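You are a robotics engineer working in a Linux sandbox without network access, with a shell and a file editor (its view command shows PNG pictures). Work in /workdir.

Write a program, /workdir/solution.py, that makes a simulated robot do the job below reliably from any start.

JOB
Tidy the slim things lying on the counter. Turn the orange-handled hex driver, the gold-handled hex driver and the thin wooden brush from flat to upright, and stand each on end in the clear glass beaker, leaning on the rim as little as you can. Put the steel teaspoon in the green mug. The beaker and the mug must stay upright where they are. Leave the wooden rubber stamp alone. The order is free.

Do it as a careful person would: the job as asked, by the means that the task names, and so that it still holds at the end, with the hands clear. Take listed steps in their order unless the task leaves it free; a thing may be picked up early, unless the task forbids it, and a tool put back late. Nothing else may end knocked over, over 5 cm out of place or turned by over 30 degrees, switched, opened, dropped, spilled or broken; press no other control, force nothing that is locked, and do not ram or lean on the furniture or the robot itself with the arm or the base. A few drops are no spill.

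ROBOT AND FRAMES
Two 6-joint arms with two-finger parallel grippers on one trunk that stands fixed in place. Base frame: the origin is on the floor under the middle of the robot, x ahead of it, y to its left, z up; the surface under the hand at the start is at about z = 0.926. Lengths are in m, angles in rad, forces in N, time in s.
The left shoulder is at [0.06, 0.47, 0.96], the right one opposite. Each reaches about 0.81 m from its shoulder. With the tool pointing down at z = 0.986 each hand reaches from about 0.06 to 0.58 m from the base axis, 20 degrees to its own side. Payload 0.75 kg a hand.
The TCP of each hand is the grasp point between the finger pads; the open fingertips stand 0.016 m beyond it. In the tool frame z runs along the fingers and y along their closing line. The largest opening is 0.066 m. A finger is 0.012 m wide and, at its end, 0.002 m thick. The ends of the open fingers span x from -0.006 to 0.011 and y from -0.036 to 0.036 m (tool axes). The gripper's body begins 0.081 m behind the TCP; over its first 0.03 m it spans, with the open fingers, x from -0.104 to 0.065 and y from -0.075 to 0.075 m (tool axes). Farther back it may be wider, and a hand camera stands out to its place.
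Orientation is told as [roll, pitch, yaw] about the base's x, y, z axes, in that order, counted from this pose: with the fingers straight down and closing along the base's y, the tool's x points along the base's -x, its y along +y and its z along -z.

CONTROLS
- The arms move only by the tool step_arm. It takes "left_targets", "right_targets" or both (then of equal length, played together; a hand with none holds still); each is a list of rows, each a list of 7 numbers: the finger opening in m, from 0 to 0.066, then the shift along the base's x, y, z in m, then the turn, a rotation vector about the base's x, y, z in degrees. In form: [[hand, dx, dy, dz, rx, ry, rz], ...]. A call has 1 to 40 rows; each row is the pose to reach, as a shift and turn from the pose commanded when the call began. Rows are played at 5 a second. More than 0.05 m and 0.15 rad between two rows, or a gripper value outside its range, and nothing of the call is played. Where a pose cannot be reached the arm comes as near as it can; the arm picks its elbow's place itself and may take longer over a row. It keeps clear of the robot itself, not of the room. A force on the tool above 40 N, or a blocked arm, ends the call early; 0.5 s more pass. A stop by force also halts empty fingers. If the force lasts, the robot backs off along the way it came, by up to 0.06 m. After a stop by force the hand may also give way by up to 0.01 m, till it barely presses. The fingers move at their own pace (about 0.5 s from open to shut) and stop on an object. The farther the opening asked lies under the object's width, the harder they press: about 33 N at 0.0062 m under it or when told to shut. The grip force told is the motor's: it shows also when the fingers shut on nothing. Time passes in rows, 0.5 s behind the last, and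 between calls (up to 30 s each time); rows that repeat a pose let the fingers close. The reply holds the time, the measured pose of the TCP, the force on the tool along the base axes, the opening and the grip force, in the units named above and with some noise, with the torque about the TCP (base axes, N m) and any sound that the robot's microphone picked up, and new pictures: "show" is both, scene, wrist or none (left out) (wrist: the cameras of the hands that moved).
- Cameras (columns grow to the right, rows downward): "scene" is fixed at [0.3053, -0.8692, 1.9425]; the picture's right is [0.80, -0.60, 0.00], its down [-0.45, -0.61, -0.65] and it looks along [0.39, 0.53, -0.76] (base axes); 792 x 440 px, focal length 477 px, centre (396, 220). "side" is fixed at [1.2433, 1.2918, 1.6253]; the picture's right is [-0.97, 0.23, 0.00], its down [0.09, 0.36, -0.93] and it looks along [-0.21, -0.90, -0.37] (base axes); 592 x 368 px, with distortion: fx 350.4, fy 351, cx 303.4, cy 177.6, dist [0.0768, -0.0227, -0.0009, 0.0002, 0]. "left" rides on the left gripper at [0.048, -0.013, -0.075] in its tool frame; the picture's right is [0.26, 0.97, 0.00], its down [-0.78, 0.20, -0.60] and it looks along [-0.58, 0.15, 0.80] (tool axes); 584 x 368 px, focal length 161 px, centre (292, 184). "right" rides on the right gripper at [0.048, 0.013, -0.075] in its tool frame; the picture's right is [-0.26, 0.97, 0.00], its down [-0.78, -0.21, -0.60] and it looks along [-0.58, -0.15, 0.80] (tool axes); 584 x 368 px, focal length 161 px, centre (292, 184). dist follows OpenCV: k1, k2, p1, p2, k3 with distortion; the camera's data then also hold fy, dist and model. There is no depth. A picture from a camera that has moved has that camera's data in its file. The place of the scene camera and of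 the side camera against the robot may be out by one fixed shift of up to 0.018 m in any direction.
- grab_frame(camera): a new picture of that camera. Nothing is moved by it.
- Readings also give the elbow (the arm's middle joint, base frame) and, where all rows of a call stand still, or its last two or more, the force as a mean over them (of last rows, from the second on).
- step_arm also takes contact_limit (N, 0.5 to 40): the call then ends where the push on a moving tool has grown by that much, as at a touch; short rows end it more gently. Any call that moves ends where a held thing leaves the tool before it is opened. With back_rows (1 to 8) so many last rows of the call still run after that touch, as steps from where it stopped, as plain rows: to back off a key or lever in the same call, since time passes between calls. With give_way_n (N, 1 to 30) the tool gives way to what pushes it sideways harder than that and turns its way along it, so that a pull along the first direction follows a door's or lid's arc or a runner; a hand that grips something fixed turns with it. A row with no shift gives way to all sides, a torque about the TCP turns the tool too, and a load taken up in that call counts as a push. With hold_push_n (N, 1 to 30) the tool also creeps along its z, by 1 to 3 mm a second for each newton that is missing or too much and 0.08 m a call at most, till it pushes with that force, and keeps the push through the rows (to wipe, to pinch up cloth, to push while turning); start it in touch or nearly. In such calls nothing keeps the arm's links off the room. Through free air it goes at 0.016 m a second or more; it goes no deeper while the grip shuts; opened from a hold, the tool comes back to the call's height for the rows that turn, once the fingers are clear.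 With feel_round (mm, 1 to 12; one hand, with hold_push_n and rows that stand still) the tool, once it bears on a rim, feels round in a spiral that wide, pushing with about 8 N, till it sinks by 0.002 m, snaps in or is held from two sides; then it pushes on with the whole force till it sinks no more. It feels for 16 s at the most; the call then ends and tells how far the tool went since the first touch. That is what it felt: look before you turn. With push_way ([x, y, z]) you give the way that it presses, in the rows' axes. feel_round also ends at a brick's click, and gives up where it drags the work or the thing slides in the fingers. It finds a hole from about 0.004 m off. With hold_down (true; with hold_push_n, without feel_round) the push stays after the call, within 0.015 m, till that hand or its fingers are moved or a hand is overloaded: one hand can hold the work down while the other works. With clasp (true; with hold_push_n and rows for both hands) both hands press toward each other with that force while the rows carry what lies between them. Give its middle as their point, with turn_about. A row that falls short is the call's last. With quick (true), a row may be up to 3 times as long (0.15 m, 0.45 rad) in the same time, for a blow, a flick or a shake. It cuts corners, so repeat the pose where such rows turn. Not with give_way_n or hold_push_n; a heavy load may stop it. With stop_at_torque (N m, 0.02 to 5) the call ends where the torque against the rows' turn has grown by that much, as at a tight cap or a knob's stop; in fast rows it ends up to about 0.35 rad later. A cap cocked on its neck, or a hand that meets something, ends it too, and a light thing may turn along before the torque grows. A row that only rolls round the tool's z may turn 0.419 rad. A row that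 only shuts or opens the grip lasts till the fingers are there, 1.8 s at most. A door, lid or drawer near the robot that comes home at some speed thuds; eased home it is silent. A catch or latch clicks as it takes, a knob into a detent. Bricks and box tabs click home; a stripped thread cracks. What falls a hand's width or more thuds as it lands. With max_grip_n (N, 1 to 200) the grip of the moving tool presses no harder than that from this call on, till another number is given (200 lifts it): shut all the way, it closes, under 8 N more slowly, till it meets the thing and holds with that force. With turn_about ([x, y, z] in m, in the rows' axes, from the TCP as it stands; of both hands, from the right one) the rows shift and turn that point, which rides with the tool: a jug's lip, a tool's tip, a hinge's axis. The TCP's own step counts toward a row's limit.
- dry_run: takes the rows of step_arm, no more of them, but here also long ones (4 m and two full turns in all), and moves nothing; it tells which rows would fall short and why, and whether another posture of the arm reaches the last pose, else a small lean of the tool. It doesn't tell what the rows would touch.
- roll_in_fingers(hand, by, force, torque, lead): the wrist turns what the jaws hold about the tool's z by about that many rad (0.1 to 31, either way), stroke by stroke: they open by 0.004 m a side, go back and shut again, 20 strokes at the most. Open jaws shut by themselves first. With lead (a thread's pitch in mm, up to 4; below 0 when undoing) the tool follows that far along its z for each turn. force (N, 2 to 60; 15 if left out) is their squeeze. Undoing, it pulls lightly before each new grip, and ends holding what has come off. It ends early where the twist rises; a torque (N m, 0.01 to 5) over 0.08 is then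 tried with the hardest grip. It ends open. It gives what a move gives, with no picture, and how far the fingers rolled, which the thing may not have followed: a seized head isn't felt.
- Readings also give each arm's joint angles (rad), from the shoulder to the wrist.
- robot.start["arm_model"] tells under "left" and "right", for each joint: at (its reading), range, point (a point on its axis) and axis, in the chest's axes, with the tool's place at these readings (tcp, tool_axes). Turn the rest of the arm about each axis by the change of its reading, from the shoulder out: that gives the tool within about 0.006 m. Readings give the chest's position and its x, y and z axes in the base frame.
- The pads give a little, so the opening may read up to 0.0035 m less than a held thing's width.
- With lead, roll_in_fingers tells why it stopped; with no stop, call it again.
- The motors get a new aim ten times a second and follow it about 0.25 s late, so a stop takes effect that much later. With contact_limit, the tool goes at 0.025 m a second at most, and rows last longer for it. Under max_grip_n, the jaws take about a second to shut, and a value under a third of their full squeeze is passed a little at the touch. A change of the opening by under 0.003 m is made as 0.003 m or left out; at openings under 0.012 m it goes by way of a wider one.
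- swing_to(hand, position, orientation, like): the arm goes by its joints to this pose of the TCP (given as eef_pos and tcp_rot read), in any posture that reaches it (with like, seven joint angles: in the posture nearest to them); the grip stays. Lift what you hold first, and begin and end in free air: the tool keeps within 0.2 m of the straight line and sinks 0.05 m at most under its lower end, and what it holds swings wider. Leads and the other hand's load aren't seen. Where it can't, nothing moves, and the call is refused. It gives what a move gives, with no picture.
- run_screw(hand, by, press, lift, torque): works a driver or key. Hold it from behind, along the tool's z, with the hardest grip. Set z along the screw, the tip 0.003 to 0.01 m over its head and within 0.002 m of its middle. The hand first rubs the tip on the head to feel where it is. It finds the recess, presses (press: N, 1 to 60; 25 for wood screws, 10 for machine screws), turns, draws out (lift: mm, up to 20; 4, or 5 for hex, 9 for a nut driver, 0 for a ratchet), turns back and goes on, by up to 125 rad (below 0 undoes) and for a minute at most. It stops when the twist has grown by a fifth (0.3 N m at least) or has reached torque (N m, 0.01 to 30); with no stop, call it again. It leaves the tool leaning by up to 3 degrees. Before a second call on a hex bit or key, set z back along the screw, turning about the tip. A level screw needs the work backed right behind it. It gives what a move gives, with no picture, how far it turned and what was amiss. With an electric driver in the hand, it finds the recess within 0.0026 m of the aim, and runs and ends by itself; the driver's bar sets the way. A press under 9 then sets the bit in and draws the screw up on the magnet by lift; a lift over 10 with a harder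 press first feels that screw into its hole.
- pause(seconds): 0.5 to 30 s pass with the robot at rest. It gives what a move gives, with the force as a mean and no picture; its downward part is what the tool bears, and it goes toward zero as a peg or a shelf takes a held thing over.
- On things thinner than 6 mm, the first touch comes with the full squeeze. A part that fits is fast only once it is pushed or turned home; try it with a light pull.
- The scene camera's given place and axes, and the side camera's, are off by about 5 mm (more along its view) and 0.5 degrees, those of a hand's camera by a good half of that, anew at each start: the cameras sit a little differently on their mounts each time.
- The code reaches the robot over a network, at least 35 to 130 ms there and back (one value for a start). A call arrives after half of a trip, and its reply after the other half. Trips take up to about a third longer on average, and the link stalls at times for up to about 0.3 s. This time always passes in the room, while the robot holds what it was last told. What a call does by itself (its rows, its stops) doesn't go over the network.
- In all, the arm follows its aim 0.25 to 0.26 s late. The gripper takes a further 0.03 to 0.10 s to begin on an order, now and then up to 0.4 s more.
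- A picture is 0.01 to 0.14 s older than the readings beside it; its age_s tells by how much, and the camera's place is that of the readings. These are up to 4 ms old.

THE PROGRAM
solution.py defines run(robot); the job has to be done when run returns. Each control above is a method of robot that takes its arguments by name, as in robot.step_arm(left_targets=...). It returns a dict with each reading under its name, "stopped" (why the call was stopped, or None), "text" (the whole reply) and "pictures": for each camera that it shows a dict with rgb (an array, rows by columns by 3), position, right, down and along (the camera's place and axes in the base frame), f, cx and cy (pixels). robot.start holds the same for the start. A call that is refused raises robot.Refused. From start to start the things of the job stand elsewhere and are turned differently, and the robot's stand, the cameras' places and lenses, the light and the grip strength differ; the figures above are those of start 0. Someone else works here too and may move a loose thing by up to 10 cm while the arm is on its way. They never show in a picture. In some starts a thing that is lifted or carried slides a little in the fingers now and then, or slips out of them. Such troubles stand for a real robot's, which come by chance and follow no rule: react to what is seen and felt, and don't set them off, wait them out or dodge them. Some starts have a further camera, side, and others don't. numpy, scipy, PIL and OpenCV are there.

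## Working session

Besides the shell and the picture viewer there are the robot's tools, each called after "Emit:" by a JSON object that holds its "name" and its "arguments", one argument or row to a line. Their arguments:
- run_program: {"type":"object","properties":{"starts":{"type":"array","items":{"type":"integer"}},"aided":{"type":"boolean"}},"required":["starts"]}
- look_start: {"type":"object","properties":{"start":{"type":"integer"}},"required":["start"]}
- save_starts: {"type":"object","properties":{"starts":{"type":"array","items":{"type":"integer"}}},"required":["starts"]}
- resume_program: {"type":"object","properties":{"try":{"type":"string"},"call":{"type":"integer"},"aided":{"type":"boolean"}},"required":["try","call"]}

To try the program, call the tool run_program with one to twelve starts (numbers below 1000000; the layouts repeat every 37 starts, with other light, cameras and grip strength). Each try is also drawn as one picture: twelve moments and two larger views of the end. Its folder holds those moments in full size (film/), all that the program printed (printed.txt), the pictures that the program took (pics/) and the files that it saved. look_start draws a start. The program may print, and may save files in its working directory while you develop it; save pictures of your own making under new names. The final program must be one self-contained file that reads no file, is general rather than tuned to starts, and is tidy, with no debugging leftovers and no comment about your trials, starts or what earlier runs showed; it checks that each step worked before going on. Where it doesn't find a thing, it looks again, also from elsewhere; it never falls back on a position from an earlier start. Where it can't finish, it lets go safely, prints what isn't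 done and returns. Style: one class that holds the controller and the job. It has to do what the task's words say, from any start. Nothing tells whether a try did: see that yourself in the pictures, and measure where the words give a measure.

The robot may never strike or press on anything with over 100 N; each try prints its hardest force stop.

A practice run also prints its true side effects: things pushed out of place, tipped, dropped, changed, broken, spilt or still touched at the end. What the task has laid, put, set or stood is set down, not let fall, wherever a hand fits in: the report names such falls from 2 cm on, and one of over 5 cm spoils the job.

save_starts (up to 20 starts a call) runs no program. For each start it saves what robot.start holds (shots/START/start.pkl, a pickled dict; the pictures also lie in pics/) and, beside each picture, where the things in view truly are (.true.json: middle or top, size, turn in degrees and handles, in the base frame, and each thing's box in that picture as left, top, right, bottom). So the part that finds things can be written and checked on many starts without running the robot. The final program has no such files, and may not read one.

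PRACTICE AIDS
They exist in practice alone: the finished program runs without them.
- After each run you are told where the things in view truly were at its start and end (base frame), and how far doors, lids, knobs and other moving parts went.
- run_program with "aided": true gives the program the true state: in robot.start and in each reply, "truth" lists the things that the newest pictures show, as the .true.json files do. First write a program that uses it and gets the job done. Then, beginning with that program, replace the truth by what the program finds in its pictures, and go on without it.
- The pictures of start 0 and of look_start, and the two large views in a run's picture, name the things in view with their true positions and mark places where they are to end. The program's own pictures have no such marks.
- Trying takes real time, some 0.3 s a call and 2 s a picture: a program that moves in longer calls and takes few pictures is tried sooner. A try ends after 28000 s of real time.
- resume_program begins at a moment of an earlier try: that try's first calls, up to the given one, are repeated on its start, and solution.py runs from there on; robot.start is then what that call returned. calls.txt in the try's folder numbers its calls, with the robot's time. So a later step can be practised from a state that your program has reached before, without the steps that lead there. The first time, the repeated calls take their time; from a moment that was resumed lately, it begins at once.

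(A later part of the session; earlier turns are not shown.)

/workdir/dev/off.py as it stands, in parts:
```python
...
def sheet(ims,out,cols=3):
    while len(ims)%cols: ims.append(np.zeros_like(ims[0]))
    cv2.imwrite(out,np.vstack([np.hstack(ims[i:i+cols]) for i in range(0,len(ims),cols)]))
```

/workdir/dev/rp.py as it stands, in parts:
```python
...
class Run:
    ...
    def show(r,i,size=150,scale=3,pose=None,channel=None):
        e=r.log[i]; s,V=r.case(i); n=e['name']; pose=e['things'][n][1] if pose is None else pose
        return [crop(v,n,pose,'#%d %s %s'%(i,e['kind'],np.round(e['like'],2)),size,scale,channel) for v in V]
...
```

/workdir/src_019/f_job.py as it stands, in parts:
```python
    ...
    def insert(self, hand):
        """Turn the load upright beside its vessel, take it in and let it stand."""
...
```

View /workdir/dev/a.png

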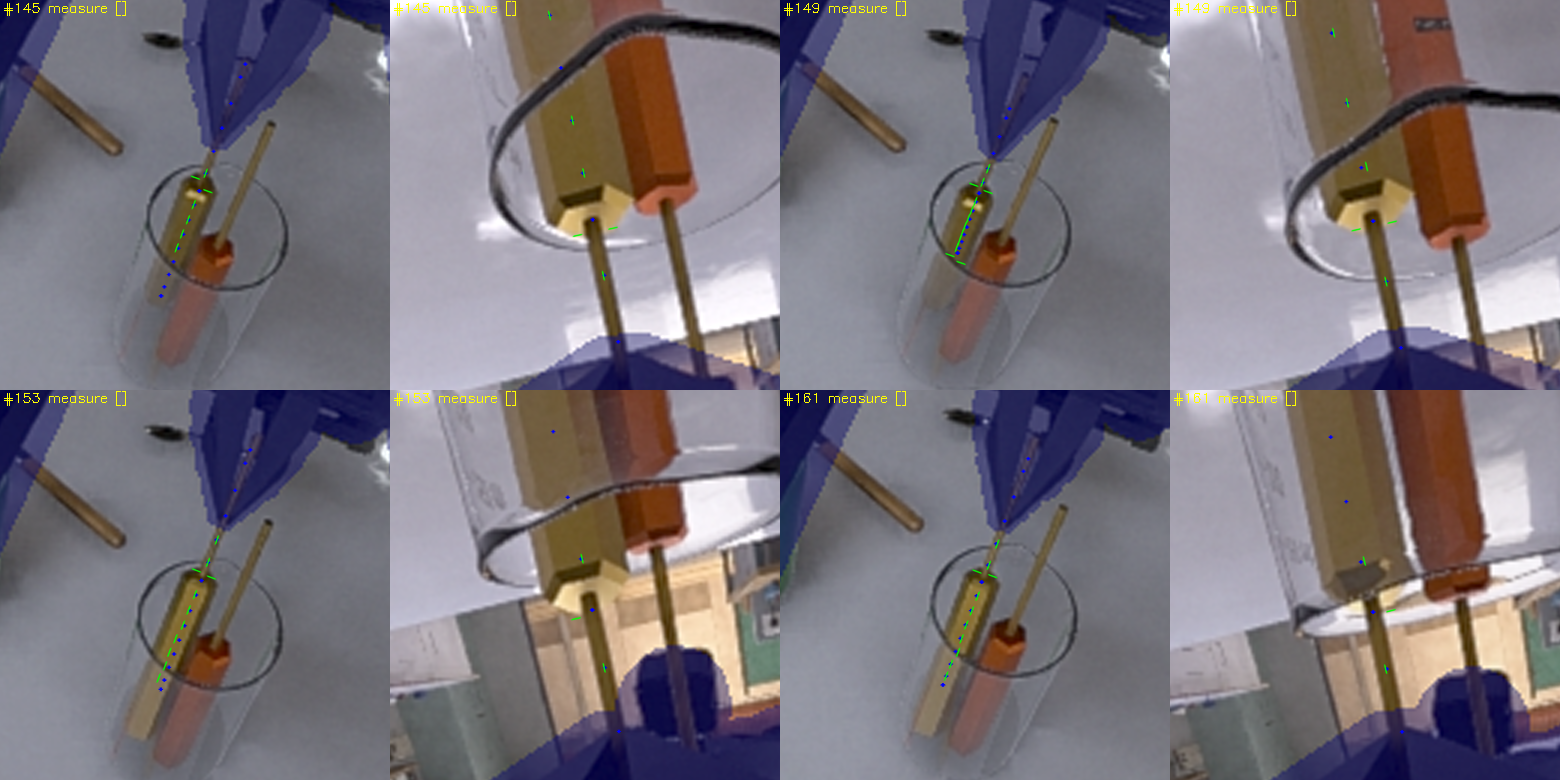

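```bash
cd /workdir/dev && OMP_NUM_THREADS=1 python - <<'EOF'
import sys; sys.path.insert(0,'/workdir/dev')
from rp import *
r=Run('030_start137'); ims=[im for i in (39,43,47,55) for im in r.show(i,130,3)]
sheet(ims,'/workdir/dev/a.png',4)
EOF
cat ../src/c_motion.py
```

```text
class Tidier:
    """Controls both arms and does the job."""

    def __init__(self, robot):
        self.robot = robot
        self.reply = robot.start
        self.random = np.random.default_rng(0)
        self.arms = {hand: self.new_arm(hand) for hand in OTHER}
        self.things = {name: Record(name=name, shape=shape, state='lost', pose=None, origin=None)
                       for name, shape in SHAPES.items()}
        self.footprints = []
        self.lifts_left = 4
        self.surveyed = False

    # Readings and calibration

    def new_arm(self, hand):
        """An arm's camera mount, calibration, last commands, load and plans."""
        picture = self.robot.start['pictures'][hand]
        tcp, axes = forward(hand, self.joints(hand))[:2]
        camera = self.given_camera(picture)
        mount = Record(eye=axes.T @ (camera.eye - tcp), axes=axes.T @ camera.axes,
                       focal=camera.focal, centre=camera.centre)
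        return Record(mount=mount, size=picture['rgb'].shape[:2], error=np.zeros(15),
                      shift=np.zeros(3), command=None, opening=WIDE,
                      load=None, booked=[], exit=None, tried=[])

    @staticmethod
    def given_camera(picture):
        axes = np.array([picture['right'], picture['down'], picture['along']]).T
        return Record(eye=np.array(picture['position']),
                      axes=Rotation.from_matrix(axes).as_matrix(), focal=picture['f'],
                      centre=np.array([picture['cx'], picture['cy']]) - 0.5)

    def joints(self, hand):
        return np.delete(self.reply[hand + '_joint angles'], 2) * JOINT_SIGN[hand]

    def width(self, hand):
        return self.reply[hand + '_grip_width']

    def has_slipped(self, hand):
        return bool(self.arms[hand].load) and self.width(hand) < EMPTY

    def frames(self, hand, joints, error=None):
        """True TCP, tool axes, elbow and wrist at these readings.

        An arm's error is six joint offsets, a shift of its base and its camera's shift and turn.
        """
        error = self.arms[hand].error if error is None else error
        tcp, axes, elbow, wrist = forward(hand, joints + error[..., :6])
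        shift = error[..., 6:9]
        return tcp + shift, axes, elbow + shift, wrist + shift

    def tool(self, hand):
        return self.frames(hand, self.joints(hand))[:2]

    def solve(self, hand, tcp, axes):
        """The readings at which the tool is truly at this pose."""
        error = self.arms[hand].error
        return inverse(hand, tcp - error[6:9], axes) - error[:6]

    def camera(self, hand, joints, mount=None, error=None):
        """Where a hand's camera truly is at these readings."""
        mount = mount or self.arms[hand].mount
        error = self.arms[hand].error if error is None else error
        tcp, axes = self.frames(hand, joints, error)[:2]
        return Record(eye=tcp + apply(axes, mount.eye + self.arms[hand].shift + error[..., 9:12]),
                      axes=axes @ twist(error[..., 12:15]) @ mount.axes,
                      focal=mount.focal, centre=mount.centre)

    # Room for the arms

    def spheres(self, hand, joints, opening):
        """Centres and radii of spheres that cover the arm, fingertips first."""
        fingers = np.repeat(FINGER_SPHERES + [0, opening / 2, 0, 0], 2, axis=0)
        fingers[::2, 1] *= -1
        local = np.r_[fingers, PALM_SPHERES]
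        tcp, axes, elbow, wrist = (np.expand_dims(part, joints.ndim - 1)
                                   for part in self.frames(hand, joints))
        share = np.linspace(0, 0.83, 6)[:, None]
        centres = np.concatenate([tcp + apply(axes, local[:, :3]), elbow + share * (wrist - elbow),
                                  elbow + share[1:4] * (SHOULDER[hand] - elbow)], axis=-2)
        return centres, np.r_[local[:, 3], np.full(9, 0.04)]

    def over_vessel(self, thing):
        """Whether a slim thing was last known in or over its vessel."""
        vessel = self.things.get(thing.shape.vessel)
        return (vessel is not None and vessel.state == 'standing' and thing.pose is not None
                and np.linalg.norm((thing.pose - vessel.pose)[:2, 3]) < 0.05)

    def posts(self, ignore=()):
        """What the arms have to avoid, as upright cylinders: x, y, radius, top.

        What may stand tall but has no known pose blocks all the room that it could take.
        """
        trunk, whole_counter = [0.0, 0.0, 0.16, 2.0], [20.28, 0.0, 20.0]
        posts = [[trunk]]
        for thing in self.things.values():
            if thing.state in ('lying', 'standing') and thing.name not in ignore:
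                centres = placed(thing.pose, thing.shape.bulk[:, :3])
                radii, rise = thing.shape.bulk[:, 3:].T
                posts.append(np.c_[centres[:, :2], radii, centres[:, 2] + rise])
            elif thing.state == 'lost' and not thing.shape.length:
                known = self.surveyed and thing.pose is not None
                area = [*thing.pose[:2, 3], 0.14] if known else whole_counter
                posts.append([[*area, COUNTER + 0.12]])
            elif thing.state in ('lost', 'missing', 'inside') and self.over_vessel(thing):
                posts.append([[*self.things[thing.shape.vessel].pose[:2, 3], 0.06,
                               COUNTER + thing.shape.length + 0.005]])
        return np.concatenate(posts)

    def gaps(self, centres, radii, ignore=()):
        """Each sphere's distance from the things on the counter."""
        x, y, radius, top = self.posts(ignore).astype(np.float32).T
        centres = centres.astype(np.float32)[..., None, :]
        beside = np.hypot(centres[..., 0] - x, centres[..., 1] - y) - radius
        above = centres[..., 2] - top
        distance = np.where((beside > 0) & (above > 0), np.hypot(beside, above),
                            np.maximum(beside, above))
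        return distance.min(axis=-1) - radii

    def clearance(self, hand, joints, opening, ignore=(), tips_down=False, alone=False):
        """The arm's distance from the counter, the things on it and, with spare, the other arm."""
        centres, radii = self.spheres(hand, joints, opening)
        heights = (centres[..., 2] - radii - COUNTER)[..., TIP_SPHERES if tips_down else 0:]
        gap = np.minimum(self.gaps(centres, radii, ignore).min(axis=-1), heights.min(axis=-1))
        if alone:
            return gap
        others, other_radii = self.body(OTHER[hand])
        apart = np.linalg.norm(centres[..., None, :] - others, axis=-1) - other_radii
        return np.minimum(gap, (apart.min(axis=-1) - radii).min(axis=-1) - 0.02)

    def load_spheres(self, hand, joints):
        load = self.arms[hand].load
        bulk = load.thing.shape.bulk
        return placed(frame(*self.frames(hand, joints)[:2]) @ load.held, bulk[:, :3]), bulk[:, 3]

    def body(self, hand):
        """Spheres that cover an arm as it stands and where it is about to go, with its load."""
        parts = [self.spheres(hand, joints, self.width(hand))
                 for joints in [self.joints(hand), *self.arms[hand].booked]]
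        if self.arms[hand].load:
            parts.append(self.load_spheres(hand, self.joints(hand)))
        return [np.concatenate(part) for part in zip(*parts)]

    def free_room(self, hand, joints):
        """The clearance of the arm and of its load, which is to stay over the counter."""
        gap = self.clearance(hand, joints, self.width(hand))
        if self.arms[hand].load:
            centres, radii = self.load_spheres(hand, joints)
            others, other_radii = self.body(OTHER[hand])
            apart = np.linalg.norm(centres[..., None, :] - others, axis=-1) - other_radii
            gaps = np.minimum(self.gaps(centres, radii), apart.min(axis=-1) - radii)
            gaps = np.minimum(gaps, centres[..., 2] - radii - COUNTER)
            gap = np.minimum(np.minimum(gap, gaps.min(axis=-1)), centres[..., 0].mean(-1) - 0.33)
        return gap

    def low_sweep(self, hand, joints):
        """How far each path takes the hand or its load across the counter below the rims."""
        parts = [self.spheres(hand, joints, self.width(hand))]
        if self.arms[hand].load:
            parts.append(self.load_spheres(hand, joints))
        centres = np.concatenate([centres for centres, _ in parts], axis=-2)
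        heights = centres[..., 2] - np.concatenate([radii for _, radii in parts]) - COUNTER
        low = ramp(heights, 0.125, 0.095) * (centres[..., 0] > BOUNDS[0, 0])
        steps = np.linalg.norm(np.diff(centres[..., :2], axis=1), axis=-1)
        return (steps * (low[:, 1:] + low[:, :-1]) / 2).sum(axis=1).max(axis=-1)

    def paths(self, hand, start, goal, count=250):
        """Many joint paths with two corners, those first that are short and keep high.

        Keeping high avoids things that were moved without being noticed.
        """
        shares = np.sort(self.random.uniform(-0.1, 1.1, (count, 2, 1)), axis=1).clip(0, 1)
        tcp, axes = self.frames(hand, np.array([start, goal]))[:2]
        raised = self.solve(hand, tcp + self.random.uniform(0, 0.18, (count, 2, 1)) * Z, axes)
        detours = self.random.normal([0, -0.15, -0.1, 0, 0, 0], [0.2, 0.2, 0.2, 0.3, 0.3, 0.3],
                                     (count, 2, 6)) * np.linspace(0, 2, count)[:, None, None]
        corners = np.r_[start + shares * (goal - start) + detours, raised + 0.2 * detours]
        corners = np.clip(corners, np.minimum(JOINT_LOW, start), np.maximum(JOINT_HIGH, start))
        paths = np.array([[start, *pair, goal] for pair in corners])
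        legs = np.linspace(paths[:, :-1], paths[:, 1:], 7, axis=2).reshape(len(paths), -1, 6)
        length = np.linalg.norm(np.diff(paths, axis=1) * [3, 3, 2, 1, 1, 0.5], axis=-1).sum(axis=1)
        stretch = overreached(legs) + 0.4 * ramp(legs[..., 2], 0.8, 0.5)
        return paths[np.argsort(length + 25 * self.low_sweep(hand, legs) + stretch.sum(axis=1))]

    def route(self, hand, goal):
        """The best joint path to the goal that keeps clear of everything."""
        start = self.joints(hand)
        ends = self.free_room(hand, np.array([start, goal])) - 0.002
        paths = self.paths(hand, start, goal)
        for margin in (0.03, 0.012):
            for path in paths:
                joints, along = resample(path, 0.035)
                needed = np.minimum(margin, np.minimum(ends[0] + 0.03 * along,
                                                       ends[1] + 0.03 * along[::-1]))
                if (joint_room(joints).min() > min(joint_room(start), 0) - 0.03
                        and (self.free_room(hand, joints[::4]) > needed[::4]).all()
                        and (self.free_room(hand, joints) > needed).all()):
                    return path
        raise RuntimeError(f'no free way for the {hand} arm')

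    # Moving

    def accept(self, hand, command, reply):
        """Note the reply to a command, which is only still known if it was carried out."""
        self.reply = reply
        self.arms[hand].command = None if reply['stopped'] else command
        if self.has_slipped(hand):
            raise RuntimeError('it has slipped out of the fingers')
        if reply['stopped']:
            raise RuntimeError(f"the {hand} arm {reply['stopped']}")

    def swing(self, hand, command):
        """Go to a joint command with swing_to."""
        tcp, axes = forward(hand, command)[:2]
        self.accept(hand, command, self.robot.swing_to(
            hand=hand, position=tcp.tolist(),
            orientation=Rotation.from_matrix(axes @ TOOL_DOWN).as_euler('xyz').tolist(),
            like=np.insert(command * JOINT_SIGN[hand], 2, 0).tolist()))

    def play(self, hand, commands):
        """Pass through joint commands as rows of step_arm, and dwell on the last."""
        arm, commands = self.arms[hand], np.r_[commands, commands[-1:]]
        for first in range(0, len(commands), 40):
            chunk = commands[first:first + 40]
            tcp, axes = forward(hand, np.r_[[arm.command], chunk])[:2]
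            rows = np.c_[np.full(len(chunk), arm.opening), tcp[1:] - tcp[0],
                         np.degrees(rotation_vector(axes[1:] @ axes[0].T))]
            self.accept(hand, chunk[-1], self.robot.step_arm(**{hand + '_targets': rows.tolist()}))

    def command(self, hand):
        """The arm's joint command; if it is not known, it gets one that leaves it where it is."""
        if self.arms[hand].command is None:
            self.swing(hand, self.joints(hand) - np.mean(friction_lag(self.joints(hand)), axis=0))
        return self.arms[hand].command

    def send(self, hand, commands):
        """Carry out joint commands.

        While a stretched elbow bends, its friction reads as a force that would stop step_arm.
        """
        elbow = np.r_[self.command(hand)[2], commands[:, 2]]
        tight = (elbow[:-1] < STRETCHED_ELBOW) & (np.diff(elbow) > 0)
        for is_tight, rows in groupby(range(len(commands)), lambda row: tight[row]):
            part = commands[list(rows)]
            if is_tight:
                steps = np.linalg.norm(np.diff(forward(hand, part)[0], axis=0), axis=1)
                stretch = np.r_[0, np.cumsum(steps)] // 0.02
                for command in part[np.r_[np.diff(stretch) > 0, True]]:
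                    self.swing(hand, command)
            else:
                self.play(hand, part)

    def follow(self, hand, path):
        """Pass through these joint angles, one a row, leading each joint by its friction."""
        commands, previous = [self.command(hand)], self.joints(hand)
        lag = previous - commands[0]
        for joints in path:
            rising, falling = friction_lag(joints)
            if len(path) == 1:
                rising, falling = np.minimum(rising, lag), np.maximum(falling, lag)
            step = joints - previous
            lag = np.where(step > 5e-4, rising, np.where(step < -5e-4, falling, lag))
            previous = np.where(np.abs(step) > 5e-4, joints, previous)
            tcp, axes = forward(hand, np.array([commands[-1], joints - lag]))[:2]
            rows = int(max(np.linalg.norm(tcp[1] - tcp[0]) / 0.046,
                           np.linalg.norm(rotation_vector(axes[1] @ axes[0].T)) / 0.138)) + 1
            commands.extend(np.linspace(commands[-1], joints - lag, rows + 1)[1:])
        self.send(hand, np.array(commands[1:]))

    def travel(self, hand, goal):
        """Go to these joint angles through free air, starting and ending gently."""
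        joints = resample(self.route(hand, goal), 0.01)[0]
        tcp, axes = forward(hand, joints)[:2]
        turns = np.linalg.norm(rotation_vector(axes[1:] @ transposed(axes[:-1])), axis=1)
        rows = np.maximum(np.linalg.norm(np.diff(tcp, axis=0), axis=1) / 0.035, turns / 0.125)
        rows = np.maximum(rows, np.abs(np.diff(joints, axis=0)).max(axis=1) / 0.15)
        along = np.r_[0, np.cumsum(rows)] * (1.5 if self.arms[hand].load else 1)
        count = int(along[-1]) + 3
        speed = np.minimum(np.minimum(np.arange(count) + 1, count - np.arange(count)), 3)
        stations = np.cumsum(speed) / speed.sum() * along[-1]
        self.follow(hand, np.stack([np.interp(stations, along, column) for column in joints.T], 1))

    def glide(self, hand, tcp, axes=None, step=0.008, settle=False):
        """Move the tool along a straight line; to settle is to correct what is left of the way."""
        start, start_axes = self.tool(hand)
        swing = np.zeros(3) if axes is None else rotation_vector(axes @ start_axes.T)
        rows = int(max(np.linalg.norm(tcp - start) / step, np.linalg.norm(swing) / 0.05)) + 2
        share = np.linspace(0, 1, rows + 1)[1:, None]
        path = self.solve(hand, start + share * (tcp - start), twist(share * swing) @ start_axes)
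        if joint_room(path).min() < -0.06 or np.abs(np.diff(path, axis=0)).max() > 0.4:
            raise RuntimeError(f'the {hand} arm cannot follow the line')
        self.follow(hand, path)
        if settle:
            self.follow(hand, path[-1:])

    def ease(self, hand):
        """Stop pressing on what the tool has met, so that it does not sink when it lets go."""
        joints = self.joints(hand)
        rising, falling = friction_lag(joints)
        eased = np.clip(self.command(hand), joints - falling, joints - rising)
        self.play(hand, np.linspace(self.command(hand), eased, 4)[1:])

    def grip(self, hand, opening):
        self.arms[hand].opening = opening
        self.play(hand, self.command(hand)[None])

    def rest(self, hand):
        if np.abs(self.joints(hand) - REST).max() > 0.1:
            self.travel(hand, REST)

    # Choosing where to look from

    def finger_mask(self, hand, opening, grow):
        """The pixels of a hand's camera that its own fingers cover."""
        arm = self.arms[hand]
        mask = np.zeros(arm.size, np.uint8)
        for side in (1, -1):
            hull = (FINGER_HULL + [0, opening / 2, 0]) * [1, side, 1]
            pixels = project(arm.mount, hull - arm.shift)[0]
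            for section in range(len(pixels) - 1):
                corners = pixels[section:section + 2].reshape(-1, 2).astype(np.int32)
                cv2.fillConvexPoly(mask, cv2.convexHull(corners), 1)
        mask[-25:] = 1
        return cv2.dilate(mask, np.ones((2 * grow + 1,) * 2, np.uint8)) > 0

    def covers(self, ignore=()):
        """Spheres that cover what is on the counter and may hide other things."""
        parts = [np.c_[placed(thing.pose, thing.shape.cover[:, :3]), thing.shape.cover[:, 3]]
                 for thing in self.things.values()
                 if thing.state in ('lying', 'standing') and thing.name not in ignore]
        spheres = np.concatenate([np.zeros((0, 4)), *parts])
        return spheres[:, :3], spheres[:, 3]

    def viewpoint(self, hand, targets, merit, ignore=(), border=15, shielded=None):
        """Joint angles with the best merit(joints, rays, seen) for looking at the targets.

        Only so many of the first targets as are shielded can be hidden by things or the other arm.
        """
        arm, hidden = self.arms[hand], self.finger_mask(hand, self.width(hand), border + 5)
        if arm.load:
            bulk = arm.load.thing.shape.bulk
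            hidden |= self.outline(Record(camera=arm.mount, rgb=hidden),
                                   placed(arm.load.held, bulk[:, :3]), bulk[:, 3] + 0.008)
        hidden[:border] = hidden[:, :border] = hidden[:, -border:] = True
        other = OTHER[hand]
        last = [self.joints(other), *self.arms[other].booked][-1]
        centres, radii = (np.concatenate(part) for part in
                          zip(self.covers(ignore), self.spheres(other, last, self.width(other))))
        bearing = heading(targets.mean(axis=0) - SHOULDER[hand])
        joints = self.random.uniform([bearing - 0.8, -0.7, 0.5, -2.0, 0.35, -2.7],
                                     [bearing + 0.8, 1.1, 2.3, 2.0, 1.9, 2.7], (8000, 6))
        for spread in (0.25, 0.12, 0.05):
            joints = joints[(joint_room(joints) > 0.1) & ~overreached(joints)]
            joints = joints[self.frames(hand, joints)[0][:, 2] > COUNTER + 0.06]
            camera = self.camera(hand, joints[:, None])
            rays = targets - camera.eye
            seen = ~look_up(hidden, *project(camera, targets), True)
            best = np.argsort(-merit(joints, rays, seen))[:400]
            joints, rays, seen = joints[best], rays[best], seen[best]
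            towards = centres - camera.eye[best]
            nearest = unit(rays[:, :shielded]) @ transposed(towards)
            missed = dot(towards, towards)[:, None] - nearest ** 2 > radii ** 2
            seen[:, :shielded] &= (missed | (nearest < 0)).all(axis=-1)
            height = self.frames(hand, joints)[0][:, 2] - COUNTER
            stretched, low = ramp(joints[:, 2], 0.9, 0.5), ramp(height, 0.14, 0.08)
            value = (1 - 0.3 * stretched) * (1 - 0.3 * low) * merit(joints, rays, seen)
            value -= 100 * ramp(self.free_room(hand, joints), 0.04, 0)
            joints = joints[np.argsort(-value)[:20]]
            best = joints[0]
            nearby = np.repeat(joints, 60, axis=0)
            joints = np.r_[joints, nearby + self.random.normal(0, spread, nearby.shape)]
        if self.free_room(hand, best) < 0.025:
            raise RuntimeError(f'no room for the {hand} hand to look')
        return best
```

View /workdir/dev/a.png

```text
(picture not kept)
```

```bash
cd /workdir && cat src/e_plan.py
```

```text
    # Planning

    def strain(self, hand, tools, opening, ignore):
        """The cost of passing through the tool poses along the last axis; infinite if it cannot.

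        Postures that were tried before cost more, so that a failure is not simply repeated.
        """
        joints = self.solve(hand, tools[..., :3, 3], tools[..., :3, :3])
        room = joint_room(joints).min(axis=-1)
        possible = ((room > 0.02) & ~overreached(joints).any(axis=-1)
                    & (np.ptp(joints, axis=-2).max(axis=-1) < 1.0))
        gap = np.zeros(room.shape)
        gap[possible] = np.concatenate([
            self.clearance(hand, batch, opening, ignore, tips_down=True, alone=True).min(axis=-1)
            for batch in np.array_split(joints[possible], possible.sum() // 300 + 1)])
        cost = (5 * ramp(room, 0.3, 0) ** 2 + 5 * ramp(gap, 0.016, 0) ** 2
                + 0.7 * ramp(joints[..., 2].min(axis=-1), STRETCHED_ELBOW + 0.1, 0.7)
                + 0.1 * joints[..., 0, 3] ** 2 + 0.03 * joints[..., 0, 5] ** 2)
        for tried in self.arms[hand].tried:
            cost += 1.2 * ramp(np.linalg.norm(joints - tried, axis=-1).min(axis=-1), 0.3, 0)
        return np.where(gap > 0.002, cost, np.inf)

    def reach_cost(self, hand, thing, tools, opening):
        """The cost of bringing the fingers around a thing at these tool poses and lifting it."""
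        way = np.stack([tools, drawn_back(tools, STAND_OFF), lifted(tools)], axis=-3)
        return self.strain(hand, way, opening, [thing.name])

    @staticmethod
    def pinches(thing, rough):
        """Ways to pinch a lying thing: the tool in its frame, and its pose in the shut fingers.

        A rough pinch only has to shift the thing; if it comes askew, it turns it as it shuts.
        """
        pinches = []
        for *point, width, cost in thing.shape.holds:
            if point[0] < RIM_HEIGHT and not rough:
                continue
            skew, roll, pitch, side = combinations(
                np.radians([0, -25, 25, -45, 45] if rough else [0]),
                np.radians(np.linspace(-30, 30, 9)),
                np.radians(np.arange(-50, 51, 10) if rough else np.arange(-8, 53, 7.5)), [0, np.pi])
            square = turn(Y, pitch) @ TOOL_DOWN @ turn(Z, side)
            axes = turn(Z, skew) @ turn(X, roll) @ square
            opening = np.maximum(width + 0.01, AJAR) + 0.022 * np.abs(np.tan(skew))
            corner = 0.005 * np.abs(axes[:, 2, 0]) + (opening / 2 + 0.001) * np.abs(axes[:, 2, 1])
            depth = (thing.shape.height + point[2] - corner) / -axes[:, 2, 2]
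            contact = FINGERTIP - np.outer(depth, Z)
            costs = (cost + (roll / 0.3) ** 2 + (skew / 0.4) ** 2
                     + 3 * ramp(depth, 0.005, 0.0015) ** 2
                     + ((pitch / 0.7) ** 2 if rough else ((pitch - 0.38) / 0.4) ** 2 + 0.5 * side))
            tools = frame(point - apply(axes, contact), axes)
            held = frame(contact - apply(transposed(square), point), transposed(square))
            pinches += [Record(tool=tools[n], held=held[n], roll=roll[n], opening=opening[n],
                               cost=costs[n], width=width, along=point[0])
                        for n in np.flatnonzero(depth > 0.0015)]
        return sorted(pinches, key=lambda pinch: pinch.cost)

    def likely_hand(self, thing):
        """The hand that will probably put a thing in its vessel."""
        vessel = middle(self.things[thing.shape.vessel])
        return min(OTHER, key=lambda hand: np.linalg.norm(whereabouts(thing) - SHOULDER[hand])
                   + 10 * max(np.linalg.norm(vessel - SHOULDER[hand]) - 0.72, 0))

    def room_in_beaker(self, rod, spots):
        """How far spots, counted from the beaker's middle, are from the other rods in it."""
        room = np.full(spots.shape[:-1], 0.0215)
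        for other in map(self.things.get, RODS):
            if other is not rod and other.state == 'standing':
                bulk = placed(other.pose, other.shape.bulk[:, :3]) - middle(self.things['beaker'])
                apart = np.linalg.norm((spots[..., None, :] - bulk)[..., :2], axis=-1)
                room = np.minimum(room, (apart - other.shape.bulk[:, 3]).min(axis=-1))
        return room

    def spot(self, thing, hand):
        """Where a thing is to stand, from the middle of its vessel.

        The rods share three spots near the wall; the one that faces the last rod's arm comes last.
        """
        if thing.name not in RODS:
            return np.zeros(3)
        centre = middle(self.things['beaker'])
        shoulders = [SHOULDER[self.likely_hand(other)] for other in map(self.things.get, RODS)
                     if other is not thing and other.state != 'standing']
        gate = heading([SHOULDER[hand], *shoulders][-1] - centre)
        angles = np.linspace(-np.pi / 3, np.pi / 3, 41)
        spots = SPOT_RADIUS * level(gate + angles[:, None] + np.radians([0, 120, -120]))
        room, needed = self.room_in_beaker(thing, spots).clip(None, 0.02), 1 + len(shoulders)
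        best = np.argmax(np.sort(room)[:, -needed] - 0.002 * np.abs(angles))
        free = spots[best, np.argsort(room[best])[-needed:]]
        return min(free, key=lambda spot: spot @ sum(shoulders, -len(shoulders) * centre))

    def entry(self, thing, spot):
        """Where a thing passes its vessel's rim: near its spot, with the most room around it."""
        if thing.name not in RODS:
            return spot
        distance, index = combinations(np.linspace(0, 0.014, 15), range(len(RING)))
        points = spot + distance[:, None] * RING[index]
        room = np.minimum(self.room_in_beaker(thing, points),
                          BORE_RADIUS - np.linalg.norm(points, axis=1))
        return points[np.argmax(room - 0.1 * distance)]

    def upright(self, thing, spot, spin):
        """The pose of a thing that stands on a spot in its vessel."""
        vessel = self.things[thing.shape.vessel]
        foot = vessel.pose[:3, 3] + spot + vessel.shape.floor * Z
        return frame(foot, turn(Z, spin) @ turn(Y, -np.pi / 2))

    def way_in(self, hand, thing, held, spot):
        """The best way to stand a thing, held so, on a spot: beside, over, down and away."""
        spins = np.linspace(0, 2 * np.pi, 48, endpoint=False)
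        down = self.upright(thing, spot, spins) @ np.linalg.inv(held)
        back = -STAND_OFF * down[:, :3, 2]
        aside = 0.07 * unit(back * [1, 1, 0])
        vessel, entry = self.things[thing.shape.vessel], self.entry(thing, spot)
        rise = entry - spot + (RIM_HEIGHT + OVER_RIM - vessel.shape.floor) * Z
        shifts = np.stack(np.broadcast_arrays(aside + rise, rise, 0 * rise, back), axis=1)
        tools = frame(down[:, None, :3, 3] + shifts, down[:, None, :3, :3])
        costs = self.strain(hand, tools, thing.shape.holds[0, 3] + LET_GO, [thing.name])
        bulk = thing.shape.bulk
        lane = np.linspace(tools[:, 0], tools[:, 1], 6) @ held
        gap = self.gaps(placed(lane, bulk[:, :3]), bulk[:, 3], [thing.name, vessel.name])
        costs += 8 * ramp(gap.min(axis=(0, 2)), 0.007, -0.003) ** 2
        if self.arms[hand].load:
            joints = self.solve(hand, tools[:, 0, :3, 3], tools[:, 0, :3, :3])
            costs += 0.3 * np.linalg.norm(joints - self.joints(hand), axis=1).clip(0, 1)
        best = np.argmin(costs)
        return Record(cost=costs[best], spin=spins[best], spot=spot, entry=entry,
                      tools=tools[best], vessel_place=middle(vessel))

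    def berths(self, thing):
        """Free poses on the counter, inside the area that things have been seen to lie on."""
        x, y, angle = combinations(np.arange(0.38, 0.68, 0.03), np.arange(-0.6, 0.5, 0.04),
                                   np.linspace(0, 2 * np.pi, 16, endpoint=False))
        feet = np.c_[x, y] - thing.shape.length / 2 * level(angle)[:, :2]
        poses = resting(thing.shape, np.c_[feet, angle])
        ends = placed(poses, np.outer([-0.01, thing.shape.length + 0.01], X))[..., :2]
        known = np.array(self.footprints)
        sides = [known * [0, 0.85] + [x, 0] for x in (0.39, 0.7)]
        area = Delaunay(np.concatenate([known, *sides]), qhull_options='QJ')
        poses = poses[(area.find_simplex(ends) >= 0).all(axis=1)]
        bulk = thing.shape.bulk
        gap = self.gaps(placed(poses, bulk[:, :3]), bulk[:, 3], [thing.name]).min(axis=1)
        return poses[gap > 0.022]

    def onward_costs(self, thing, poses):
        """Roughly what it costs to bring a thing to each of these poses and on to its vessel.

        At a high price, it may also be shifted once more by the hand that reaches the vessel.
        """
        fine, rough = ([pinch for pinch in self.pinches(thing, rough)
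                        if pinch.tool[1, 1] ** 2 > 0.999] for rough in (False, True))
        options = [(hand, pinch, self.way_in(hand, thing, pinch.held, self.spot(thing, hand)).cost)
                   for hand in OTHER for pinch in fine[:8]]
        able, _, least = min(options, key=lambda option: option[2])
        options += [(able, pinch, least + 12) for pinch in rough if abs(pinch.tool[0, 2]) > 0.6]
        costs = np.full(len(poses), np.inf)
        for hand, pinch, cost in options:
            dear = np.flatnonzero(costs > cost + pinch.cost + 1)
            costs[dear] = np.minimum(costs[dear], cost + pinch.cost + self.reach_cost(
                hand, thing, poses[dear] @ pinch.tool, 0.04))
        ends = placed(poses, np.outer([0, thing.shape.length], X))
        return costs + 2.5 + 3 * np.linalg.norm(ends - middle(thing), axis=-1).mean(axis=-1)

    def laying(self, hand, thing, pinch, berths):
        """The tool poses that lay a pinched thing on these berths, and their costs."""
        tools = berths @ frame(np.zeros(3), turn(X, pinch.roll)) @ np.linalg.inv(pinch.held)
        return tools, self.reach_cost(hand, thing, tools, pinch.width + LET_GO)

    def plan(self, thing):
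        """The cheapest hand and pinch for a lying thing, and whether it has to be shifted first."""
        best = Record(cost=np.inf)
        for rough in (False, True):
            pinches = self.pinches(thing, rough)
            tools = thing.pose @ np.array([pinch.tool for pinch in pinches])
            if rough:
                if best.cost < 5:
                    break
                berths = self.berths(thing)
                onward = self.onward_costs(thing, berths)
            for hand in OTHER:
                costs = self.reach_cost(hand, thing, tools, OPEN)
                costs += [pinch.cost for pinch in pinches]
                for index in np.argsort(costs)[:25 if rough else None]:
                    if costs[index] >= best.cost:
                        break
                    pinch = pinches[index]
                    cost = pinch.cost + self.reach_cost(hand, thing, tools[[index]],
                                                        max(pinch.opening, OPEN))[0]
                    if rough:
                        cost += np.min(onward + self.laying(hand, thing, pinch, berths)[1],
                                       initial=np.inf)
                    else:
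                        cost += self.way_in(hand, thing, pinch.held, self.spot(thing, hand)).cost
                    if cost < best.cost:
                        best = Record(cost=cost, hand=hand, pinch=pinch, shift_first=rough)
        return best

    def plan_lift(self, rod):
        """The cheapest hand and pinch to lift a leaning rod straight out of the beaker.

        Its tool poses have the fingers around the rod, before that, and with the rod lifted.
        """
        best = Record(cost=np.inf)
        spins = frame(np.zeros(3), turn(X, np.linspace(0, 2 * np.pi, 48, endpoint=False)))
        for hand in OTHER:
            for pinch in self.pinches(rod, False):
                if pinch.roll == 0 and pinch.cost < best.cost:
                    around = drawn_back(rod.pose @ spins @ pinch.tool, -0.002)
                    tools = np.stack([around, drawn_back(around, STAND_OFF),
                                      shifted(around, (RIM_HEIGHT + 2 * OVER_RIM) * Z)], axis=1)
                    costs = pinch.cost + self.strain(hand, tools, OPEN, [rod.name])
                    costs += self.way_in(hand, rod, pinch.held, self.spot(rod, hand)).cost
                    if costs.min() < best.cost:
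                        best = Record(cost=costs.min(), hand=hand, pinch=pinch,
                                      tools=tools[np.argmin(costs)])
        return best

    def stroke(self, hand, thing):
        """The best way to rake a thing toward a shoulder with the leaning fingers.

        Its tool poses have the fingertips just beyond the thing, down there, and drawn in.
        """
        points = placed(thing.pose, thing.shape.holds[:, :3])
        index, beyond, tilt = combinations(range(len(points)), np.arange(0.012, 0.03, 0.002),
                                           np.radians(np.arange(25, 56)))
        bearing = heading(points[index, None] - SHOULDER[hand])
        drawn, rise = np.array([0, 0, 1]), np.array([0.005, -0.004, -0.004])
        axes = turn(Z, bearing) @ turn(Y, 0.35 * drawn - tilt[:, None]) @ TOOL_DOWN
        corner = (points[index, None] + np.outer(rise, Z)
                  + (beyond[:, None] - RAKE * drawn)[..., None] * level(bearing))
        tools = frame(corner - apply(axes, FINGER_HULL[0, 0]), axes)
        bulk = thing.shape.bulk
        swept = placed(thing.pose, bulk[:, :3]) - RAKE / 2 * level(bearing)
        gap = self.gaps(swept, bulk[:, 3] + RAKE / 2, [thing.name]).min(axis=-1)
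        costs = self.strain(hand, tools, AJAR, [thing.name]) - 400 * beyond
        costs[gap < 0] = np.inf
        best = np.argmin(costs)
        return Record(cost=costs[best], hand=hand, tools=tools[best])
```

```bash
cd /workdir/dev && cat t42.py t43.py | head -80; cat off.py | head -40; ls ../runs | cut -c1-3 | uniq -c; for d in ../runs/*; do [ -f $d/log.pkl ] && echo ${d:8:3}; done | uniq -c; df -h /workdir | tail -1
```

```text
"replay measure chains with the old and the new code"
from rp import *
import core, core_028
R=[]
import inspect as I, textwrap
src=textwrap.dedent(I.getsource(core.Tidier.measure))
def var(*subs):
    t=src
    for a,b in subs: assert a in t,a; t=t.replace(a,b)
    ns=dict(vars(core)); exec(t,ns); return ns['measure']
FN=dict(new=var(),f115=var(('like > 0.5','like > max(0.5, 1.15 * like[:200].max())')),f13=var(('like > 0.5','like > max(0.5, 1.3 * like[:200].max())')),
        loy=var(('thing.shape.loyalty','1.25 if inside else thing.shape.loyalty')))
VAR=tuple(FN)
def variant(s,k): return FN[k]
for d in sorted(sum([glob.glob('/workdir/runs/%s*'%a) for a in sys.argv[2:]],[])):
    r=Run(d[14:]); held={}; last=None; chain=0; previous=-99
    for i,e in enumerate(r.log):
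        if e['kind']!='measure': continue
        h=[h for h,a in e['arms'].items() if a['load']][0]; s,V=r.case(i); L=s.arms[h].load
        if not hasattr(L,'pinch'): L.pinch=Record(along=0.122)
        fresh=last is None or last[0]!=e['name'] or not np.allclose(L.held,last[1]); last=(e['name'],e['arms'][h]['load']['held'])
        if fresh: held={k:L.held.copy() for k in VAR}; chain+=1
        row=dict(run=d[14:],i=i,name=e['name'],chain=(d[14:],chain),z=e['things'][e['name']][1][2,3]-COUNTER)
        T=[t for v in V for t in (v.truth or []) if t['name']==('lacquer brush' if e['name']=='brush' else 'hex driver')]
        for k in VAR:
            f=variant(s,k); M=core_028 if k=='old' else core; s.unblocked=M.Tidier.unblocked.__get__(s)
            L.held=held[k].copy(); s.random=np.random.default_rng(0); like=f(s,h,V); held[k]=L.held.copy()
            v=s.unblocked(V[0],[e['name']],L.thing.pose[:3,3]); m=M.trace(v,L.thing.shape,L.thing.pose,2.5)
            true=min(T,key=lambda t:np.linalg.norm(t['centre']-middle(L.thing)))['tilt'] if T else np.nan
            row[k]=(like,((m[:,0]>0.005)&(m[:,0]<0.08)).sum(),np.degrees(np.arcsin(-L.held[2,0])),*(L.held[:3,3]*1e3),np.degrees(lean(L.thing))-abs(90-true),likeness([v],L.thing.shape,L.thing.pose)[0])
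        R.append(row)
pickle.dump(R,open(sys.argv[1],'wb'))
import pickle,numpy as np,sys
np.set_printoptions(suppress=True,linewidth=200,precision=1)
R=sum([pickle.load(open(f,'rb')) for f in sys.argv[1:]],[])
ks=[k for k in R[0] if k not in('run','i','name','chain','z')]
for name in ('orange driver','gold driver','brush','spoon'):
  for zone,(lo,hi) in dict(over=(0.09,1),mid=(0.04,0.09),low=(-1,0.04)).items():
    I=[i for i,r in enumerate(R) if r['name']==name and lo<r['z']<=hi]
    if not I: continue
    print(name,zone)
    for k in ks:
        n=np.array([R[i][k][1] for i in I]); like=np.array([R[i][k][0] for i in I]); te=np.array([R[i][k][6] for i in I]); wl=np.array([R[i][k][7] for i in I])
        J=[i for i in I if i and R[i-1]['chain']==R[i]['chain']]
        d=np.array([np.subtract(R[i][k][2:6],R[i-1][k][2:6]) for i in J]+[[0]*4]); f=np.linalg.norm(d[:,1:],axis=1); te=np.abs(np.r_[te[np.isfinite(te)],0])
        print('   %-6s n %d marks %.1f few %d like %.2f zero %d wl10 %.2f| dpitch med %.2f p90 %.2f max %.1f| dfoot med %.1f p90 %.1f max %.1f | true lean err mean %.2f max %.1f'%(k,len(I),n.mean(),(n<3).sum(),like.mean(),(like==0).sum(),np.percentile(wl,10),np.median(abs(d[:,0])),np.percentile(abs(d[:,0]),90),abs(d[:,0]).max(),np.median(f),np.percentile(f,90),f.max(),te.mean(),te.max()))
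for r in R:
    p=[r[k][2] for k in ks]
    if np.ptp(p)>3: print(r['run'],r['i'],r['name'],'z %.0f'%(r['z']*1e3),np.array(p),[round(float(r[k][7]),2) for k in ks],[round(float(r[k][6]),1) for k in ks])
import sys,pickle,glob,time; sys.path.insert(0,'/workdir/dev')
from core import *
class Fake:
    def __init__(s,D): s.start=D['start']; s.cur=None
    def grab_frame(s,camera): return dict(pictures={camera:s.cur['pic']})
def load(f):
    D=pickle.load(open(f,'rb')); r=Fake(D); s=Tidier(r); V=[]
    for l in D['log']:
        r.cur=l; s.reply=l['reply']; v=s.snapshot(l['hand']); v.rgb=l['pic']['rgb']; v.tag=l['tag']; v.width=s.width(l['hand']); V.append(v)
    return s,V,truths(D['truth'])
def truths(T):
    out={}
    for t in T:
        C=np.array(t['centre']); y=np.radians(t['yaw']); n=t['name']
        if n=='hex driver': out['d%d'%sum(k[0]=='d' for k in out)]=np.r_[(C-0.0825*level(y+np.pi/2))[:2],y+np.pi/2]
        if n=='lacquer brush': out['brush']=np.r_[(C-0.0795*level(y))[:2],y]
        if n=='teaspoon': out['spoon']=np.r_[(C+0.07*level(y))[:2],y+np.pi]
        if n=='lab beaker': out['beaker']=np.r_[(C+0.002*level(y))[:2],y]
        if n=='mug': out['mug']=np.r_[(C-0.019*level(y))[:2],y]
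        if 'stamp' in n: out['stamp']=np.r_[C[:2],y]
    return out
def err(name,pose,T):
    p=np.r_[pose[:2,3],heading(pose[:3,0])]; ks=[k for k in T if k==name or ('driver' in name and k[0]=='d')]
    if not ks: return np.full(3,np.nan)
    e=min((p-T[k] for k in ks),key=lambda e:np.hypot(*e[:2])); e[2]=(e[2]+np.pi)%(2*np.pi)-np.pi
    if name=='beaker': e[2]=0
    if name=='stamp': e[2]=(e[2]+np.pi/2)%np.pi-np.pi/2
    return e*[1000,1000,57.3]
def draw(v,items,marks=(),scale=2):
    im=cv2.resize((255*(v.rgb[...,::-1]/255.)**0.75).astype(np.uint8),None,fx=scale,fy=scale,interpolation=cv2.INTER_CUBIC)
    P=lambda u:tuple(np.int32((u+0.5)*scale*16))
    for name,pose,txt in items:
        sh=SHAPES[name]; pts=np.r_[sh.bars[:,:3],sh.spots[sh.spots[:,4]>0,:3],sh.ends[:,:3]]; u,d=project(v.camera,placed(pose,pts))
        for p in u[d>0.02]: cv2.circle(im,P(p),20,(255,0,0),-1,cv2.LINE_AA,4)
        if d[0]>0.02 and txt: cv2.putText(im,txt,tuple(np.int32(np.clip(u[0]*scale,0,2000))+[5,12]),0,0.45,(0,255,255),1)
    for m in marks:
        for r in m:
            t=np.array([-r[6],r[5]])*1.5; cv2.line(im,P(r[3:5]-t),P(r[3:5]+t),(0,255,0),1,cv2.LINE_AA,4)
    return im
def sheet(ims,out,cols=3):
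      1 003
      1 004
      2 005
      1 006
      3 007
      1 008
      1 009
      1 010
      3 011
     12 012
      1 013
      2 014
      2 015
      1 016
      5 017
      2 018
      8 019
     12 020
      1 021
      1 022
     12 023
     12 024
     12 025
     12 026
     12 027
     12 028
      1 029
     12 030
      1 004
      2 005
      1 008
      1 009
      3 011
     12 012
      1 013
      2 014
      2 018
      8 019
     12 020
      1 021
      1 022
     12 023
     12 024
     12 025
     12 026
     12 027
      1 029
     12 030
/dev/vda        252G   12G   70G  14% /
```

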